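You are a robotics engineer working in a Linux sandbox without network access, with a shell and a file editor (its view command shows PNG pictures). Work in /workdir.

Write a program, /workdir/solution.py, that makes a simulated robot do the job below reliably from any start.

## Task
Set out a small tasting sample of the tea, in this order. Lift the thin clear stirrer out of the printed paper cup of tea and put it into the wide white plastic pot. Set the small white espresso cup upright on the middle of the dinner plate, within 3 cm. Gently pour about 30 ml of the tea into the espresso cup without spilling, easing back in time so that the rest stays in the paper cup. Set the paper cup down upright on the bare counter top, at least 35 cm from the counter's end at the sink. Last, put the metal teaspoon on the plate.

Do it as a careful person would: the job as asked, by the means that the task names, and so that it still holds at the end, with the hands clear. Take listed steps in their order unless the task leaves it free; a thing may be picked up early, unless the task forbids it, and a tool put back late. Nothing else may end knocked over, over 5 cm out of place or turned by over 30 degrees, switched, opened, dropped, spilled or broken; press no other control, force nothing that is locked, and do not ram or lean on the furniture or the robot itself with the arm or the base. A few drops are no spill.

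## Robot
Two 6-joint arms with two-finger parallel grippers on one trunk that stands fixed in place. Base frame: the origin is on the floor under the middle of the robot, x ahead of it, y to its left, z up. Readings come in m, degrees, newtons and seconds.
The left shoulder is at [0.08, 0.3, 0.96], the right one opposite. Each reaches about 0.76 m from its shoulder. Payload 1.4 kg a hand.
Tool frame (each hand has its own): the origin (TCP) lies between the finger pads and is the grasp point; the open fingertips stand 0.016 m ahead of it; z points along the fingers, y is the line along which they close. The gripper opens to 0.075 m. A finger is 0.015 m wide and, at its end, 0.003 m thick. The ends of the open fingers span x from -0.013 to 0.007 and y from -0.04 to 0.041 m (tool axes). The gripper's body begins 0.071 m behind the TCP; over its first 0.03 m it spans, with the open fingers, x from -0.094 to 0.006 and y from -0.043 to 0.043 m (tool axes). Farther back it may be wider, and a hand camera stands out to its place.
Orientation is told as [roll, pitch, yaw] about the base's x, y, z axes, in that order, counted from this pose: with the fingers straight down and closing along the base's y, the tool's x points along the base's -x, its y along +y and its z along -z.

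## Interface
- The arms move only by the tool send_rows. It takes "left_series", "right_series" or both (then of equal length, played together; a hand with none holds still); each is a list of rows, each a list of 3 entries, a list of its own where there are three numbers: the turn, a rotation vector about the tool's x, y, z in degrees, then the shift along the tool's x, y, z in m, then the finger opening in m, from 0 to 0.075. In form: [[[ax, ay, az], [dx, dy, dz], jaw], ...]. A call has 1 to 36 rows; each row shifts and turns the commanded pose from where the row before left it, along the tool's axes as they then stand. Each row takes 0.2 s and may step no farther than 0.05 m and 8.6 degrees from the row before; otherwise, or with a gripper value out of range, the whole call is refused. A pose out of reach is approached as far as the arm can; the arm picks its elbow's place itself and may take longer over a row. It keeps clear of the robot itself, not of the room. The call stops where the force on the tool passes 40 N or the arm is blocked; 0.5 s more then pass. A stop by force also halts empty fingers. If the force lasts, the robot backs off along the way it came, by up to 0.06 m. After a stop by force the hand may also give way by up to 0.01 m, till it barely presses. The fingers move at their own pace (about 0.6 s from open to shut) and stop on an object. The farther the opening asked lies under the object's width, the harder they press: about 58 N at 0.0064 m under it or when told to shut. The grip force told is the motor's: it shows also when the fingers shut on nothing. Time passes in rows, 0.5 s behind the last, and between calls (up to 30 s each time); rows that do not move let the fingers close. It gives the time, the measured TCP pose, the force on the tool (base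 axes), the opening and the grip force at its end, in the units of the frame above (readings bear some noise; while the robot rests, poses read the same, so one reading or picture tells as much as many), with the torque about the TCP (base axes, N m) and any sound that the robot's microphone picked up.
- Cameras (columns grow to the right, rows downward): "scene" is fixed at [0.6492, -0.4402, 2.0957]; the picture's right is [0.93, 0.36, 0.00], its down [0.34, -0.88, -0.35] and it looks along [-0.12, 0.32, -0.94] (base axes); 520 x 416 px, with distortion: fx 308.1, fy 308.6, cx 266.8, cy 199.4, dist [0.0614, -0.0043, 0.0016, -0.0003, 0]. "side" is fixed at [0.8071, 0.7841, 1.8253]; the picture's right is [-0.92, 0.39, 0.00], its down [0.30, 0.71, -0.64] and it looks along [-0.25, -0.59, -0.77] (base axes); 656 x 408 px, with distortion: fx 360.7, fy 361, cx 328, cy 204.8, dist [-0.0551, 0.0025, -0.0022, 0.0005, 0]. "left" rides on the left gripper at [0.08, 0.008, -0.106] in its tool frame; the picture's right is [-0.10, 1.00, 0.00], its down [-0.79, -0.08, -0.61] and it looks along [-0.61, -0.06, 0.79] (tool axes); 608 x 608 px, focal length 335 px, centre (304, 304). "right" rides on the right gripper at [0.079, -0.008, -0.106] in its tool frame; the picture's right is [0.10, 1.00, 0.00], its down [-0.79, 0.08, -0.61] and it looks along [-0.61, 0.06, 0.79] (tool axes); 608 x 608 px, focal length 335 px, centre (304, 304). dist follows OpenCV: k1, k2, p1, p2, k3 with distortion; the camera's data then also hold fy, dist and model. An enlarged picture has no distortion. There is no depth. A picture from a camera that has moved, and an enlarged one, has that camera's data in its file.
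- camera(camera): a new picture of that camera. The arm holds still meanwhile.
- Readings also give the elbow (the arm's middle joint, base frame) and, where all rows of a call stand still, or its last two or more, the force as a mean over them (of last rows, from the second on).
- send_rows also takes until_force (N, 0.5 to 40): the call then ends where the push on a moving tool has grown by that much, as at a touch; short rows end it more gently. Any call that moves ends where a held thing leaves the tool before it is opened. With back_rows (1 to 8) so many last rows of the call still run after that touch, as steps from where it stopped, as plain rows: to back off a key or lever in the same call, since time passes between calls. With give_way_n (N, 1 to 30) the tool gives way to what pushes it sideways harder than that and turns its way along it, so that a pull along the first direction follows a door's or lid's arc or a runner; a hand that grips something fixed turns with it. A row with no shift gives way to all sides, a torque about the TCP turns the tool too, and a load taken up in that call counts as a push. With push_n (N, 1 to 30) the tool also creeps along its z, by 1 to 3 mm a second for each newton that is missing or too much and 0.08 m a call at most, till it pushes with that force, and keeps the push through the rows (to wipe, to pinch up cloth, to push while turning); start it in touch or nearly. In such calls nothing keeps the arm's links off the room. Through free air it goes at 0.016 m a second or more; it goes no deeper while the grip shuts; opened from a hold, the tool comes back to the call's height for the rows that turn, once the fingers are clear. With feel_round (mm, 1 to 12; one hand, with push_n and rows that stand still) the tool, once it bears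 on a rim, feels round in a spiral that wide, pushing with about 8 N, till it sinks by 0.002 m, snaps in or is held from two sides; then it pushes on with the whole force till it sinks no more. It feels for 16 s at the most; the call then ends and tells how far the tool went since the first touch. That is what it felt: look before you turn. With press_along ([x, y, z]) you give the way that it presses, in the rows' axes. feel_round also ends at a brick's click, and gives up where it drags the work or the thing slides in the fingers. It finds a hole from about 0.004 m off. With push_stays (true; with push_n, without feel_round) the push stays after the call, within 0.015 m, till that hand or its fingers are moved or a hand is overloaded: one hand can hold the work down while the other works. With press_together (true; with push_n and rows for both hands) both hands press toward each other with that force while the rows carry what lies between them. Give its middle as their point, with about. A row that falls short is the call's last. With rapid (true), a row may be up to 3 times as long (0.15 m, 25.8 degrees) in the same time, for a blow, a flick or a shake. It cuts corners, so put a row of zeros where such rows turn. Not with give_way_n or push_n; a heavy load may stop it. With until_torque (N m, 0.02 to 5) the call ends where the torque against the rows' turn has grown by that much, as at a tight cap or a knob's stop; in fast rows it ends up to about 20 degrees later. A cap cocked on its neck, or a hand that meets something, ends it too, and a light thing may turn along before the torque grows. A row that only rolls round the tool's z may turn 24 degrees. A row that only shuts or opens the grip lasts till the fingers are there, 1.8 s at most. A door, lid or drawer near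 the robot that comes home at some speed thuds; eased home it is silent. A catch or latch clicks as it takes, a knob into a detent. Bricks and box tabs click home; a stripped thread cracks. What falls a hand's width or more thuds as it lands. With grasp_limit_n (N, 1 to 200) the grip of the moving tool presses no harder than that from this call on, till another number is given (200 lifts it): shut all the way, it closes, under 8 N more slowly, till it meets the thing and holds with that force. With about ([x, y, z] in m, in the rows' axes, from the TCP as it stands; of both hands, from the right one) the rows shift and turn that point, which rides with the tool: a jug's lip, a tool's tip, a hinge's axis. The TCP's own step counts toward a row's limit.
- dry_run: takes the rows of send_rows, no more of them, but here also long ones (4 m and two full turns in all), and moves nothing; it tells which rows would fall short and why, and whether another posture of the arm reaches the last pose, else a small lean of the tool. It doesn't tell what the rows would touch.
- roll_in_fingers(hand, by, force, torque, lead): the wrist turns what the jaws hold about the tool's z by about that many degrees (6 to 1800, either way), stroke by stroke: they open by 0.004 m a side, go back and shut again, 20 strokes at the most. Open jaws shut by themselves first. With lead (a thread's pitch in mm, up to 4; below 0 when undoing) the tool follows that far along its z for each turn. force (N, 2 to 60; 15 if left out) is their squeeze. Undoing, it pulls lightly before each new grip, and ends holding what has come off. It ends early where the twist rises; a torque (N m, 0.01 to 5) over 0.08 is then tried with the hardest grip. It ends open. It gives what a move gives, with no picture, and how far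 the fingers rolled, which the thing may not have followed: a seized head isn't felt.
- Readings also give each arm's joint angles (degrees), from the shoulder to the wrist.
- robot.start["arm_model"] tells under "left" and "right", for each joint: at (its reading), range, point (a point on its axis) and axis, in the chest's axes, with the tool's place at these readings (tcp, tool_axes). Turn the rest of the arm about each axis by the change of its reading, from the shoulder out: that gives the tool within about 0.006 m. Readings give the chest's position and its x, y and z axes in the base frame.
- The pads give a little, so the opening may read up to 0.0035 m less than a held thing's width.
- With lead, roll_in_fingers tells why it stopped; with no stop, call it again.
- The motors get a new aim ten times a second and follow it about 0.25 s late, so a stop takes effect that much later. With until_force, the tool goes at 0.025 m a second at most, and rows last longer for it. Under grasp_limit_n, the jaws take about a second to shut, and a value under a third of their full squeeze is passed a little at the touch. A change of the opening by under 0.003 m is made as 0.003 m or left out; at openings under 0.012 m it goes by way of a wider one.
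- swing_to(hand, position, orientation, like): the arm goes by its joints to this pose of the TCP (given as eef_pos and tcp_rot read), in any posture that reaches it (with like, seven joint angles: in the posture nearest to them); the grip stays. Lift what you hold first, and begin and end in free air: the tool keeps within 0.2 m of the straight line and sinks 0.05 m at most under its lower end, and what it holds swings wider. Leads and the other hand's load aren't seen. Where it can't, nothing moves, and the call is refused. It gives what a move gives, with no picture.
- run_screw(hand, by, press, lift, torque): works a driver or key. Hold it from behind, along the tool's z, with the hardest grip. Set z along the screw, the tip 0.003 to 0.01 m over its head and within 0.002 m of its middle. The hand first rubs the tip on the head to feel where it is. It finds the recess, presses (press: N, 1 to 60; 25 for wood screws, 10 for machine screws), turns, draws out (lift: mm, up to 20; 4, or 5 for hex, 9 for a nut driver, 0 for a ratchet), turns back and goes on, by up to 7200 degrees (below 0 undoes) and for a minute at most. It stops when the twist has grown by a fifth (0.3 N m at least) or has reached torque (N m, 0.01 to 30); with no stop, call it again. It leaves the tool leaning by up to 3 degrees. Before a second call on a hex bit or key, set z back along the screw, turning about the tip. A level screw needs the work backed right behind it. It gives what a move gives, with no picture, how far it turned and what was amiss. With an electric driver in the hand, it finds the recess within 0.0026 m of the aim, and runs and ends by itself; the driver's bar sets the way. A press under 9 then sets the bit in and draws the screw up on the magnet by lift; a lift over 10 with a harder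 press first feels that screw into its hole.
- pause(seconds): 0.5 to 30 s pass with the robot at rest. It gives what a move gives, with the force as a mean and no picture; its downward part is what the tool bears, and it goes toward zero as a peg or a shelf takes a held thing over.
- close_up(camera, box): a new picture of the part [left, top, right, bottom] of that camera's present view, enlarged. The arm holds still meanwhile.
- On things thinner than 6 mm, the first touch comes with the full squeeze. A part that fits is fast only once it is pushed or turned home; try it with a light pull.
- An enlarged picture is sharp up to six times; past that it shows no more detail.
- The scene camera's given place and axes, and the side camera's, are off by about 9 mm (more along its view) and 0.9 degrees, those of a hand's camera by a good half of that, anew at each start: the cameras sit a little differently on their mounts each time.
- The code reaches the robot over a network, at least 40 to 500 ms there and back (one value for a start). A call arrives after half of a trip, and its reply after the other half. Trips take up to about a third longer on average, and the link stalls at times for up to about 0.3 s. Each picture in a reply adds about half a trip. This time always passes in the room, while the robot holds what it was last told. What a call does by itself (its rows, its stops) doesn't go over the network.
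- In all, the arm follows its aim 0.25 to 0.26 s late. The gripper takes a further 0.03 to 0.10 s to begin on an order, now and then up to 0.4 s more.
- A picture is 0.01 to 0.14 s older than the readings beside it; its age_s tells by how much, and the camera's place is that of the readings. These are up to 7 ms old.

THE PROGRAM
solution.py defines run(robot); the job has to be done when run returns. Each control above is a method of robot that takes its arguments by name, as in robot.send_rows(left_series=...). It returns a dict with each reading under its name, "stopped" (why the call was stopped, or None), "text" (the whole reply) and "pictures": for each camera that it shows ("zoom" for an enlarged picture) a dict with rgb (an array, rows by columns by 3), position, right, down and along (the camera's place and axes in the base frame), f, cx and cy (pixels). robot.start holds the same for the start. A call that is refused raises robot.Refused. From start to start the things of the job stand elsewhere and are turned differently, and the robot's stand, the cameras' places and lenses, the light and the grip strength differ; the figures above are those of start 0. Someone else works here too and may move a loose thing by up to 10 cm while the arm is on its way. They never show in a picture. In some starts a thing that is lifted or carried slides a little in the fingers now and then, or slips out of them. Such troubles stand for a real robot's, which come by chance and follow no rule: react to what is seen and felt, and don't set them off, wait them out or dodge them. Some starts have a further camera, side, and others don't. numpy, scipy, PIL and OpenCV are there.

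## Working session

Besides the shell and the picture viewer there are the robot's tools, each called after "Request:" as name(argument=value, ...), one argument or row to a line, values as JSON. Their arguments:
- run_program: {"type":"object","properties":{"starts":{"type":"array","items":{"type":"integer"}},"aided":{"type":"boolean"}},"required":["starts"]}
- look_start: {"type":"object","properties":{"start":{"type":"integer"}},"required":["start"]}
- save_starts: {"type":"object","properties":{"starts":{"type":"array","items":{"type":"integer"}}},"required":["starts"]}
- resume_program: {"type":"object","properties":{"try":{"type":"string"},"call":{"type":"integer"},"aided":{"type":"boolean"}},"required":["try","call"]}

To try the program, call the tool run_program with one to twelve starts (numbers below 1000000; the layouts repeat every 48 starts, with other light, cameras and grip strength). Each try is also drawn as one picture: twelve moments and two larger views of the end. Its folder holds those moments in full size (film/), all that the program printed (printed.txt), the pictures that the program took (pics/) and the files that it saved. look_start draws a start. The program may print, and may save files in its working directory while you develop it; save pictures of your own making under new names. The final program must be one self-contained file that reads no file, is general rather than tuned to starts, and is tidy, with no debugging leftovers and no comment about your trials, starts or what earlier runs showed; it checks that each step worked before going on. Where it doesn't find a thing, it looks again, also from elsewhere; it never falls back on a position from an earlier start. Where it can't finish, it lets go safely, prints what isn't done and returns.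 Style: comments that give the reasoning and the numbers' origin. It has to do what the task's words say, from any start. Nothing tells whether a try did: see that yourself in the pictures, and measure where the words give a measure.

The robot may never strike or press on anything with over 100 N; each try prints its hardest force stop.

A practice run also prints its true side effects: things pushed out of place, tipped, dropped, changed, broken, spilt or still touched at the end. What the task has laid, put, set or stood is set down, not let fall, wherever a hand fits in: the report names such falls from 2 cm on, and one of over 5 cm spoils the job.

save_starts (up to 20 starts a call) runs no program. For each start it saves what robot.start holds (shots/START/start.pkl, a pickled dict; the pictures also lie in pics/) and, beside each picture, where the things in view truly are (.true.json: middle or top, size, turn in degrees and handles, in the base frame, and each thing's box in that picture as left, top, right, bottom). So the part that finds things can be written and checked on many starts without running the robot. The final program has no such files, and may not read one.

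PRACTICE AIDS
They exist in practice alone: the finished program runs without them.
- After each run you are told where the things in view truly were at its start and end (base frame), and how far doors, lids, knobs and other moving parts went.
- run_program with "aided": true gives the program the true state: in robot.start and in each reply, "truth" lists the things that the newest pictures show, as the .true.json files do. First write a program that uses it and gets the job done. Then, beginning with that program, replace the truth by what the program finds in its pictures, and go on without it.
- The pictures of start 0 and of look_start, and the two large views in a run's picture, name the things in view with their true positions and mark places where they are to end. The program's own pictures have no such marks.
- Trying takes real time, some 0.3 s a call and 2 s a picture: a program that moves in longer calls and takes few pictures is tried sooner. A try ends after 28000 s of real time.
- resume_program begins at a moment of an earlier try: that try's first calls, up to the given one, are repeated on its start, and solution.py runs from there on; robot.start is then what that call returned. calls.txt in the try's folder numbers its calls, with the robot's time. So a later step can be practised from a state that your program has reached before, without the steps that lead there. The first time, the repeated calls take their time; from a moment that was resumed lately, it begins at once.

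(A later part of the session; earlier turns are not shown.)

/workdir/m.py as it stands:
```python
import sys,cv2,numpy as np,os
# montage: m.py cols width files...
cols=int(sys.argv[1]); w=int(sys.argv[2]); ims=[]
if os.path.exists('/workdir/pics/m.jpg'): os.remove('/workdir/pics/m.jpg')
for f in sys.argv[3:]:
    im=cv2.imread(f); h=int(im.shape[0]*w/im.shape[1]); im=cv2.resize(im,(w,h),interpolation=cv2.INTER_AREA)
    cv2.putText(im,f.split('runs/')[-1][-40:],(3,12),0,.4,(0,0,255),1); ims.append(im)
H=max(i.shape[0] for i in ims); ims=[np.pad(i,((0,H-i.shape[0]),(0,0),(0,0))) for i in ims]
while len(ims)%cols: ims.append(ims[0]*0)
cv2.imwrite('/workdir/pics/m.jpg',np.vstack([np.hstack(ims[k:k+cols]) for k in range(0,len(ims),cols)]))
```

```bash
cd /workdir; cat src/f_job.py
```

```text
# ---------------------------------------------------------------------------- the job
SAMPLE = 30.0     # millilitres
HIGH, LOW = 0.02, 0.011   # of the paper cup's wall over the espresso cup's rim: on the way, and while it pours
PAST = 0.005      # of its lip beyond the espresso cup's axis, which leaves 22 mm to the far rim
RISE = 0.04       # things travel this high: over the plate's 24 mm border, and no higher

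Stage = namedtuple("Stage", "way reading grip")   # of the pour, at its deepest tilt


class Job(Cell):
    """The steps. Each has a test on the map; the first step whose test fails is the next to be
    done, and the map is renewed after every attempt. So a slip or a moved thing just leads to
    another attempt from the state that is then seen."""

    def __init__(self, robot):
        super().__init__(robot)
        self.tea = None          # millilitres in all,
        self.sample = 0.0        # and of them in the espresso cup
        self.unread = False      # whether tea may have flowed since that was read
        self.last_stage = None   # of the pour, while the paper cup stays in the same hand
        self.steps = [
            ("put the stirrer into the pot", lambda: self.stirrer.vessel is self.pot, self.move_stirrer),
            ("set the espresso cup on the plate", self.espresso_is_set, self.move_espresso),
            ("pour the sample", lambda: self.sample > SAMPLE - 4, self.pour),
            ("set the paper cup down", self.cup_is_away, self.move_cup),
            ("put the teaspoon on the plate", lambda: self.on_plate(self.spoon, 0.09), self.move_spoon)]

    def on_plate(self, thing, within):
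        return (thing.seen and self.plate.seen and not self.holder(thing)
                and np.linalg.norm((thing.place - self.plate.place)[:2]) < within)

    def off_centre(self, poses):
        """How far the espresso cup is from the plate's middle: by its axis, or by its middle with the handle."""
        middles = carry(poses, np.array([[0, 0, 0], [0.01, 0, 0]]))
        return np.linalg.norm((middles - self.plate.place)[..., :2], axis=-1).max(-1)

    def espresso_is_set(self):
        return self.on_plate(self.espresso, 0.03) and self.off_centre(self.espresso.pose) < 0.028

    def cup_is_away(self):
        return (self.cup.seen and not self.holder(self.cup) and not self.on_plate(self.cup, 0.14)
                and self.cup.place[1] - self.cup.radius > self.end + 0.35)

    def undone(self):
        return [(name, action) for name, done, action in self.steps if not done()]

    def work(self):
        self.insist("survey the counter", self.first_survey)
        attempts = Counter()
        while self.undone():
            name, action = self.undone()[0]
            attempts[name] += 1
            if attempts[name] > 8:   # a step may need three, and troubles come on top
                raise Trouble(f"eight attempts to {name} have failed")
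            self.attempt(name, action)
            self.insist("look over the counter", self.survey)

    def attempt(self, name, action):
        """Whether the action went through; if not, it says why and makes the hands safe."""
        self.stage = name  # DEBUG
        try:
            action()
            return True
        except Exception as trouble:   # a refused call or a failed fit is no worse than other trouble
            print(f"While trying to {name}: {trouble}.")
            if not isinstance(trouble, Trouble): print("BUG", traceback.format_exc()[-300:])  # DEBUG
        with suppress(Exception):
            self.recover()
        return False

    def insist(self, name, action):
        if not any(self.attempt(name, action) for _ in range(3)):
            raise Trouble(f"three attempts to {name} have failed")

    # -- keeping the map

    def stand_clear(self):
        for arm in self.arms:
            if arm.load is None:
                self.rest(arm)

    def first_survey(self):
        self.stand_clear()
        self.locate([self.plate])
        self.need(self.plate)
        self.front, self.end = counter_edges(self.overhead.chart(), self.plate)
        self.survey()
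        for thing in self.landmarks():   # plans at full stretch need to know the arm
            self.calibrate(self.nearest_arm(thing))

    def survey(self):
        """Clears the scene camera's view and looks at everything; with a load in hand, only at where it is to go."""
        loaded = next((arm for arm in self.arms if arm.load is not None), None)
        self.stand_clear()
        if loaded is not None:
            goals = [self.pot] if loaded.load is self.stirrer else [self.plate, self.espresso]
            goals = [goal for goal in goals if goal is not loaded.load]
            self.step_aside(loaded, goals[0])
            self.locate(goals, thorough=False)
            if not all(goal.seen for goal in goals):
                self.park_load()
                return self.survey()
        else:
            self.locate([self.plate, self.pot, self.cup, self.espresso, self.spoon])
            chart = self.overhead.chart()
            room = bare_room(chart, self.front, self.end)
            self.bare = np.dstack([chart.ground[..., :2], room])[::8, ::8].reshape(-1, 3)
            self.find_stirrer()
        if self.unread and self.espresso.seen:
            self.sample, self.unread = self.contents(self.espresso), False
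        self.note("map", None, None, None, None, None, None)  # DEBUG

    def contents(self, vessel):
        """Millilitres of tea in a standing vessel. A view from aslant tells the level best; the
        scene camera's from above also shows a little tea on the floor."""
        for seen in filter(None, (self.look_into(vessel), vessel)):
            level = tea_level(seen.view, seen)
            self.note("level", None, seen.view, level and placed(circle(seen.inside(level), level, 60), rigid(place=seen.place)), seen, (level or 0, level and vessel.holds(level) or 0, seen is vessel), None)  # DEBUG
            if level and seen is not vessel: self.note("overhead level", None, None, None, None, vessel.holds(tea_level(vessel.view, vessel) or 0.003), None)  # DEBUG
            if level:
                return vessel.holds(level)
        return 0.0

    def find_stirrer(self):
        """In the paper cup or the pot, else on the counter, else in those two as a hand sees them from aslant."""
        vessels = [vessel for vessel in (self.cup, self.pot) if vessel.seen]
        self.stirrer = (self.stirrer_in({vessel: vessel for vessel in vessels}) or self.stirrer_on_counter()
                        or self.stirrer_in({vessel: self.look_into(vessel) for vessel in vessels}) or Stirrer())

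    def stirrer_in(self, looks):
        """Over 15 mm of it have to show, twice what a seam or a glint can mimic.
        Once it has been seen in the pot, it stays there."""
        best, found = 15.0, None
        for vessel, seen in looks.items():
            pose, match = leaning_stirrer(seen.view, seen) if seen else (None, 0)
            if seen: self.note("stirrer", None, seen.view, (carry(pose, Stirrer.hull), None), vessel, match, pose)  # DEBUG
            if match > best or seen and self.stirrer.vessel is vessel is self.pot:
                best, found = match, Stirrer(shifted(pose, vessel.place - seen.place), vessel)
        return found

    def stirrer_on_counter(self):
        """Of its 115 mm the vessels may hide half, while a row of crumbs can mimic a third.
        The counter's edges gleam like it and are left out."""
        chart = self.overhead.fine_chart((self.front, self.end), (self.front + 0.5, self.end + 0.55))
        chart = chart.without(*[carry(t.pose, t.hull) for t in self.standing() if t is not self.stirrer])
        pose, match = lying_stirrer(chart, self.front + 0.01, self.end + 0.01)
        self.note("stirrer", None, chart, (carry(pose, FallenStirrer.hull), None), self.stirrer, match, pose)  # DEBUG
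        return FallenStirrer(pose) if match > 45 else None

    @staticmethod
    def need(*things):
        for thing in things:
            if not thing.seen:
                raise Trouble(f"the {thing.name} is nowhere to be seen")

    def aim(self, arm, *things):
        """Looks through the hand: at the grip, at the thing that the hand is to meet, and at what stands next to it."""
        for last_look in (False, True):
            view = arm.picture()
            if isinstance(arm.load, Vessel):
                arm.check_grip(view)
            fits, shares = arm.sight(view, things[0]) if things else (True, {})
            moved = [t for t in things if t in shares and (shares[t] < 0.2 or t is things[0] and not fits)]
            if not moved:
                return
            if last_look:
                raise Trouble(f"the {moved[0].name} is no longer where it was")
            self.misreading.widen()
            self.call("pause", seconds=0.6)   # a stretched arm may still have been swaying

    # -- taking and setting down

    def take(self, thing, arm, grasp, grip, rise):
        """Looks from above, from close by and from the grasp itself, for the thing may be moved meanwhile."""
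        if arm is None:
            raise Trouble(f"neither arm can reach the {thing.name} and take it on")
        landmark = thing.vessel or thing
        self.calibrate(arm)
        arm.jaw, ready = thing.opening, backed(grasp, *thing.approach)
        self.travel(arm, self.vantage(arm, ready, 0.04, 0.03 if thing.vessel else 0.06))
        self.aim(arm, landmark)
        arm.slide(ready)
        arm.exit = thing.approach
        if isinstance(thing, Flat):   # from so close, reflections may drown most edges; the first look then has to do
            if arm.sight(arm.picture(), thing).shares.get(thing, 1) < 0.12:
                raise Trouble(f"the {thing.name} is no longer where it was")
            arm.settle(ready, 0.004, 2)
            arm.touch_down(grasp)
        else:
            self.aim(arm, landmark)
            arm.settle(ready, 0.005, 1)
            arm.slide(grasp, 0.06)
            self.aim(arm, landmark)
            arm.settle(grasp, 0.0025, 2)
        arm.set_jaw(thing.shut, grasp_limit_n=thing.squeeze)
        # The thing stays as it stood, but for being centred between the pads.
        arm.load, arm.grip = thing, np.linalg.inv(arm.pose) @ grasp @ grip
        arm.grip[1, 3] = grip[1, 3]
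        if not arm.holding():
            raise Trouble(f"the fingers have missed the {thing.name}")
        arm.slide(shifted(arm.pose, rise * UP), 0.06)
        arm.exit = None
        if isinstance(thing, Vessel):
            taken = arm.grip
            self.aim(arm)
            if shift_between(np.linalg.inv(taken), np.linalg.inv(arm.grip)) > 0.012:   # nearly a pad's width
                self.put(arm, (grasp @ grip)[None], np.zeros(1), rise)
                raise Trouble(f"the {thing.name} has slid too far in the fingers and is set back")

    def put(self, arm, poses, costs, rise, *landmarks):
        """Sets the load down at the best of the poses, feeling for the surface, and lets go."""
        thing = arm.load

        def best_tool():
            grips, awry = thing.landings(arm.grip)
            cost = self.placing(thing, poses, costs, rise)(arm, grips) + awry
            if not np.isfinite(cost).any():
                raise Trouble(f"the {thing.name} cannot be set down as it is held")
            pose, grip = np.unravel_index(cost.argmin(), cost.shape)
            return poses[pose] @ np.linalg.inv(grips[grip])

        if landmarks:
            self.travel(arm, self.vantage(arm, best_tool(), 0.12 if thing is self.stirrer else 0.07, rise + 0.01))
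            self.aim(arm, *landmarks)
        self.travel(arm, backed(best_tool(), thing.glide, rise))
        if thing is not self.stirrer:   # from over the pot, the camera looks past it
            self.aim(arm, *landmarks)
        tool = best_tool()
        arm.settle(backed(tool, thing.glide, rise), 0.005, 2)
        if thing is self.stirrer:   # too light to be felt
            arm.slide(tool, 0.06)
            arm.settle(tool, 0.003, 2)
        else:
            arm.touch_down(tool)
        held = arm.pose @ arm.grip
        thing.pose = held if thing is self.stirrer else rigid(about(2, bearing(held[:3, 0])), held[:3, 3])
        arm.exit = thing.approach
        self.release(arm)

    def release(self, arm):
        if arm.load is not None:
            opening, arm.load, arm.grip = arm.load.parting, None, None
            arm.set_jaw(opening)
        if arm.exit:
            way, arm.exit = arm.exit, None
            arm.slide(backed(arm.pose, *way), 0.06)

    def recover(self):
        """After trouble, a hand that still feels its load rights and lifts it; an empty one opens and backs out."""
        for arm in self.arms:
            if arm.load is None or not arm.holding():
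                self.release(arm)
            else:
                arm.exit, held = None, arm.pose @ arm.grip
                if isinstance(arm.load, Vessel):
                    held = rigid(Rotation.align_vectors(UP, held[:3, 2])[0].as_matrix() @ held[:3, :3], held[:3, 3])
                arm.slide(shifted(held, 0.03 * UP) @ np.linalg.inv(arm.grip), 0.05)

    def park_load(self, keep=None):
        """Sets down on bare counter whatever a hand holds, other than `keep`."""
        for arm in [arm for arm in self.arms if arm.load not in (None, keep)]:
            if arm.load is self.stirrer:
                self.put(arm, *self.stirrer_poses(), self.pot.height + 0.012)
            elif arm.load is self.cup:
                self.put(arm, *self.cup_poses(arm), RISE)
            else:
                spots, crowded = self.bare_spots(0.06)
                k, angle = combinations(np.arange(0, len(spots), 3), np.arange(0, 360, 20))
                self.put(arm, rigid(about(2, angle), spots[k.astype(int)]), crowded[k.astype(int)], RISE)

    def move(self, thing, poses, costs, *landmarks):
        """Takes a thing from the counter to one of the poses. Where no one grasp suits both ends,
        it is set down halfway, to be taken anew in the next attempt."""
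        self.need(thing, *landmarks)
        self.park_load(keep=thing)
        weigh, arm = self.placing(thing, poses, costs, RISE), self.holder(thing)
        if arm is None:
            cost, *plan = self.best_grasp(thing, weigh, RISE)
            if cost > 2.5:
                halfway = self.stopovers(thing, weigh, RISE)
                if len(halfway[0]):
                    detour, *first_leg = self.best_grasp(thing, self.placing(thing, *halfway, RISE), RISE)
                    if detour < cost + 0.5:
                        plan, (poses, costs), landmarks = first_leg, halfway, ()
            self.note("plan", plan[0], None, None, thing, cost, plan[1])  # DEBUG
            self.take(thing, *plan, RISE)
        elif not np.isfinite(weigh(arm, thing.landings(arm.grip)[0])).any():
            self.park_load()
            return
        self.put(self.holder(thing), poses, costs, RISE, *landmarks)

    # -- the five steps

    def stirrer_poses(self):
        """Its foot 4 mm over the pot's floor and off to one side, slanting, so that it has little way to the rim."""
        lean, slant, spin = combinations(np.arange(0, 360, 15), [25, 35, 45], np.arange(-120, 121, 15))
        foot = self.pot.place + (self.pot.floor + 0.004) * UP - 0.018 * heading(lean)
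        poses = rigid(about(2, lean) @ about(1, slant) @ about(2, spin), foot) @ self.stirrer.from_feet[:, None]
        return np.concatenate(poses), np.tile((45 - slant) / 80, len(poses))

    def move_stirrer(self):
        self.need(self.pot, self.stirrer)
        self.park_load(keep=self.stirrer)
        poses, over_pot = self.stirrer_poses(), self.pot.height + 0.012
        if not self.holder(self.stirrer):
            rise = self.cup.height + 0.012 if self.stirrer.vessel else RISE
            _, *plan = self.best_grasp(self.stirrer, self.placing(self.stirrer, *poses, over_pot), rise)
            self.note("plan", plan[0], None, None, self.stirrer, _, plan[1])  # DEBUG
            self.take(self.stirrer, *plan, rise)
        self.put(self.holder(self.stirrer), *poses, over_pot, self.pot)

    def move_espresso(self):
        """To the plate's middle. Beyond 675 mm from the shoulder the pouring arm has little play
        left, so on such a plate it stands 15 mm short, at need 20."""
        to_arm = (self.nearest_arm(self.plate).root - self.plate.place) * [1, 1, 0]
        angle, short = combinations(np.arange(0, 360, 6), [0, 0.005, 0.01, 0.015, 0.02])
        poses = rigid(about(2, angle), self.plate.place + self.plate.floor * UP + short[:, None] * unit(to_arm))
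        off = self.off_centre(poses)
        costs = 40 * np.abs(short - np.clip(np.linalg.norm(to_arm) - 0.675, 0, 0.015)) + 100 * np.maximum(off - 0.02, 0)
        self.move(self.espresso, poses[off < 0.0255], costs[off < 0.0255], self.plate)

    def pouring(self, tilt, toward, lip, clearance):
        """The paper cup's pose when tilted that way, over the point of its rim that lies `lip` degrees from its x.

        A full stream flies 15 mm ahead, but a thin one clings to the wall and leaves it slanting
        backward. So from 45 degrees on the lip is a little past the espresso cup's axis, and just so
        high that the wall clears the near rim. Upright, the cup waits 54 mm short of that axis at
        travelling height, where the two cups are clear of each other.
        """
        cup, tilt = self.cup, np.asarray(tilt, float)
        taper = np.degrees(np.arctan2(*(cup.profile[1] - cup.profile[0])))
        drop = (self.espresso.radius + PAST) / np.tan(np.radians(np.maximum(tilt, 45) + taper))
        low, waiting = self.espresso.height + clearance + drop, np.clip(1 - tilt / 45, 0, 1)
        height, past = low + waiting * (RISE + cup.height - self.plate.floor - low), PAST - (PAST + 0.054) * waiting
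        axes = about(2, toward) @ about(1, tilt) @ about(2, -lip)
        spout = self.espresso.place + height[..., None] * UP + past[..., None] * heading(toward)
        return rigid(axes, spout - (axes @ (cup.radius * heading(lip) + cup.height * UP)[..., None])[..., 0])

    def pour(self):
        """One stage of the pour: tilts to an angle and eases back at once, for a stream that
        is left to die down runs along the wall and drips off the paper cup's foot.

        A degree is worth 4 ml, and the tilt may be told up to 2 degrees wrong. So the first stage aims
        short, the survey reads what it gave, and the next goes on from the same angle of the hand.
        """
        cup = self.cup
        self.need(self.plate, self.espresso, cup)
        self.park_load(keep=cup)
        if not self.holder(cup):
            # Unseen, take it for well filled: then the stages can only fall short.
            self.tea, self.last_stage = (self.contents(cup) or cup.holds(0.7 * cup.height)) + self.sample, None

        def tilt_for(sample):
            return cup.tilt_that_leaves(max(self.tea - sample, 5))

        onset, final = tilt_for(self.sample), tilt_for(SAMPLE)
        # The stream misses the lower finger by 20 mm at 65 degrees from straight ahead; nearer
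        # the front needs steeper fingers, which reach less far.
        toward, lip = combinations(np.arange(0, 360, 7.5), np.outer([1, -1], [55, 60, 65, 70, 75, 80]).ravel())
        poses = self.pouring(np.array([0, onset / 2, onset - 9, final + 3.5]), toward[:, None], lip[:, None],
                             np.array([HIGH, HIGH, HIGH, LOW]))

        def weigh(arm, grips):
            tools = poses[:, None] @ np.linalg.inv(grips)[:, None]
            return self.strain(arm, tools, cup.shut, cup, grips[:, None], cup) + ((np.abs(lip[:, None]) - 55) / 28) ** 2

        if not self.holder(cup):
            _, *plan = self.best_grasp(cup, weigh, RISE)
            self.note("plan", plan[0], None, None, cup, _, plan[1])  # DEBUG
            self.take(cup, *plan, RISE)
        arm = self.holder(cup)
        cost = weigh(arm, arm.grip[None])[:, 0]
        if not np.isfinite(cost).any():
            self.park_load()
            raise Trouble("the paper cup cannot be tilted as it is held")
        if self.last_stage and not np.isfinite(cost[self.last_stage.way]):
            self.last_stage = None
        way = self.last_stage.way if self.last_stage else cost.argmin()

        def tools(tilts, clearance):
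            return self.pouring(tilts, toward[way], lip[way], clearance) @ np.linalg.inv(arm.grip)

        def tip(to, clearance, spin):
            tilts = np.linspace(tilt_of(arm.pose @ arm.grip), to, 6)[1:]
            arm.go(np.concatenate([arm.pose[None], tools(tilts, clearance)]), 0.08, spin, keep_lag=clearance == LOW)

        self.note("pour", arm, None, None, cup, (self.tea, onset, final, toward[way], lip[way], cost.min(), arm.solve(tools([0, onset / 2, onset - 7, final + 2], LOW))[1].min(), 1000 * np.linalg.norm((self.plate.place - arm.root)[:2]), 1000 * np.linalg.norm((self.espresso.place - self.plate.place)[:2])), None)  # DEBUG
        self.travel(arm, tools(0, HIGH))
        self.aim(arm, self.plate, self.espresso)
        try:
            tip(onset - 9, HIGH, 14)
            self.aim(arm, self.plate, self.espresso)
            tip(onset - 5, LOW, 8)
            # In so brief a tilt the flow trails it by about 2.2 degrees. With 55 % of the
            # sample as the aim, 3 degrees too many still leave it short.
            error, wanted = 2.2, self.sample + 0.55 * (SAMPLE - self.sample)
            if self.last_stage:
                # What the last stage's deepest tilt truly gave tells how far off the tilts are.
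                _, reading, grip = self.last_stage
                has_slid = turn_between(grip, arm.grip) > 3   # less is the measurement's scatter
                error = tilt_of(arm.from_readings(reading) @ (grip if has_slid else arm.grip)) - onset
                if self.sample > 3:         # with no flow yet, the error may be larger still
                    wanted = SAMPLE - 1.5   # passing the last angle once more yields that much on top
            self.unread = True
            tip(tilt_for(wanted) + error, LOW, 10)
            self.last_stage = Stage(way, arm.reading(), arm.grip)
            self.note("tilt", arm, None, None, cup, (wanted, error, tilt_for(wanted) + error, tilt_of(arm.pose @ arm.grip)), None)  # DEBUG
        finally:
            if arm.holding():
                tip(min(tilt_of(arm.pose @ arm.grip), onset - 10), HIGH - 0.005, 20)
                tip(0, HIGH, 18)

    def cup_poses(self, arm):
        """On bare counter with its whole rim 40 cm from the end, out of the way of the spoon's trip."""
        spots, crowded = self.bare_spots(0.045)
        far = spots[:, 1] - self.cup.radius > self.end + 0.39
        spots, costs = spots[far], crowded[far] + np.linalg.norm(spots[far] - arm.pose[:3, 3], axis=1)
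        lane = self.plate.place - np.arange(0.1, 0.35, 0.05)[:, None] * heading(arm.azimuth_of(self.plate.place))
        lane = np.vstack([lane] + [self.spoon.place] * self.spoon.seen)
        costs += 8 * np.maximum(0.16 - np.linalg.norm(spots[:, None] - lane, axis=-1).min(1), 0)
        k, aside = combinations(np.arange(len(spots)), [-25, 0, 25])
        k = k.astype(int)
        return rigid(about(2, arm.azimuth_of(spots[k]) + aside), spots[k]), costs[k]

    def move_cup(self):
        self.need(self.cup)
        self.park_load(keep=self.cup)
        if not self.holder(self.cup):
            def weigh(arm, grips):
                return self.placing(self.cup, *self.cup_poses(arm), RISE)(arm, grips)

            self.take(self.cup, *self.best_grasp(self.cup, weigh, RISE)[1:], RISE)
        self.park_load()

    def move_spoon(self):
        """Beside the espresso cup, wholly inside the plate's edge, with its ends on the slope of the border."""
        angle, beside, along = combinations(np.arange(0, 360, 7.5), [-0.07, -0.062, -0.055, 0.055, 0.062, 0.07],
                                            [-0.028, -0.014, 0, 0.014, 0.028])
        poses = rigid(about(2, angle), self.plate.place) @ rigid(place=np.c_[along, beside, 0 * angle])
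        hulls = carry(poses, self.spoon.hull)
        poses = shifted(poses, (self.plate.surface(hulls) - hulls[..., 2]).max(1)[:, None] * UP)
        out = np.linalg.norm((hulls - self.plate.place)[..., :2], axis=-1).max(1)
        posts = np.array(self.espresso.posts())
        gap = (np.linalg.norm(hulls[:, :, None, :2] - posts[:, :2], axis=-1) - posts[:, 2]).min((1, 2))
        fits = (gap > 0.008) & (out < self.plate.radius - 0.005)
        costs = np.exp(-gap / 0.008) + 15 * (out - 0.09)
        self.move(self.spoon, poses[fits], costs[fits], self.plate, self.espresso)


def run(robot):
    job = Job(robot)
    try:
        job.work()
    except Trouble as trouble:
        print(f"Giving up: {trouble}.")
        for wind_up in (job.recover, job.park_load, job.stand_clear):
            job.attempt("let go safely", wind_up)
    for name, _ in job.undone():
        print(f"Not done: {name}.")
    if not job.undone():
        print(f"All done; the sample reads {job.sample:.0f} ml.")
```

```bash
cd /workdir; P=runs/050_start349/pics; python m.py 3 600 $P/103_right.png $P/105_right.png $P/110_right.png $P/114_right.png $P/116_right.png $P/124_zoom.png $P/125_zoom.png $P/128_left.png $P/129_zoom.png; sed -n 95,135p runs/050_start349/calls.txt | cut -c1-220
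```

```text
95 137.2 s camera
96 142.7 s send_rows
97 142.8 s camera
98 145.5 s send_rows
99 147.8 s send_rows
100 149.8 s send_rows
101 153.6 s send_rows
102 156.3 s send_rows
103 156.4 s close_up
104 156.7 s close_up
105 164.2 s send_rows
106 164.3 s camera
107 165.3 s close_up
108 172.3 s send_rows
109 174.9 s send_rows
110 175.2 s camera
111 180.8 s send_rows
112 181.0 s camera
113 183.6 s send_rows
114 186.2 s send_rows
115 188.6 s send_rows
116 192.4 s send_rows
117 194.6 s send_rows
118 194.7 s close_up
119 195.0 s close_up
120 202.6 s send_rows
121 202.8 s camera
122 203.2 s close_up
123 210.3 s send_rows
124 212.4 s send_rows
125 212.5 s camera
126 218.2 s send_rows
127 218.3 s camera
128 220.8 s send_rows
129 224.1 s send_rows
130 226.5 s send_rows
131 230.5 s send_rows
132 232.7 s send_rows
133 232.8 s close_up
134 233.1 s close_up
135 240.4 s send_rows
```

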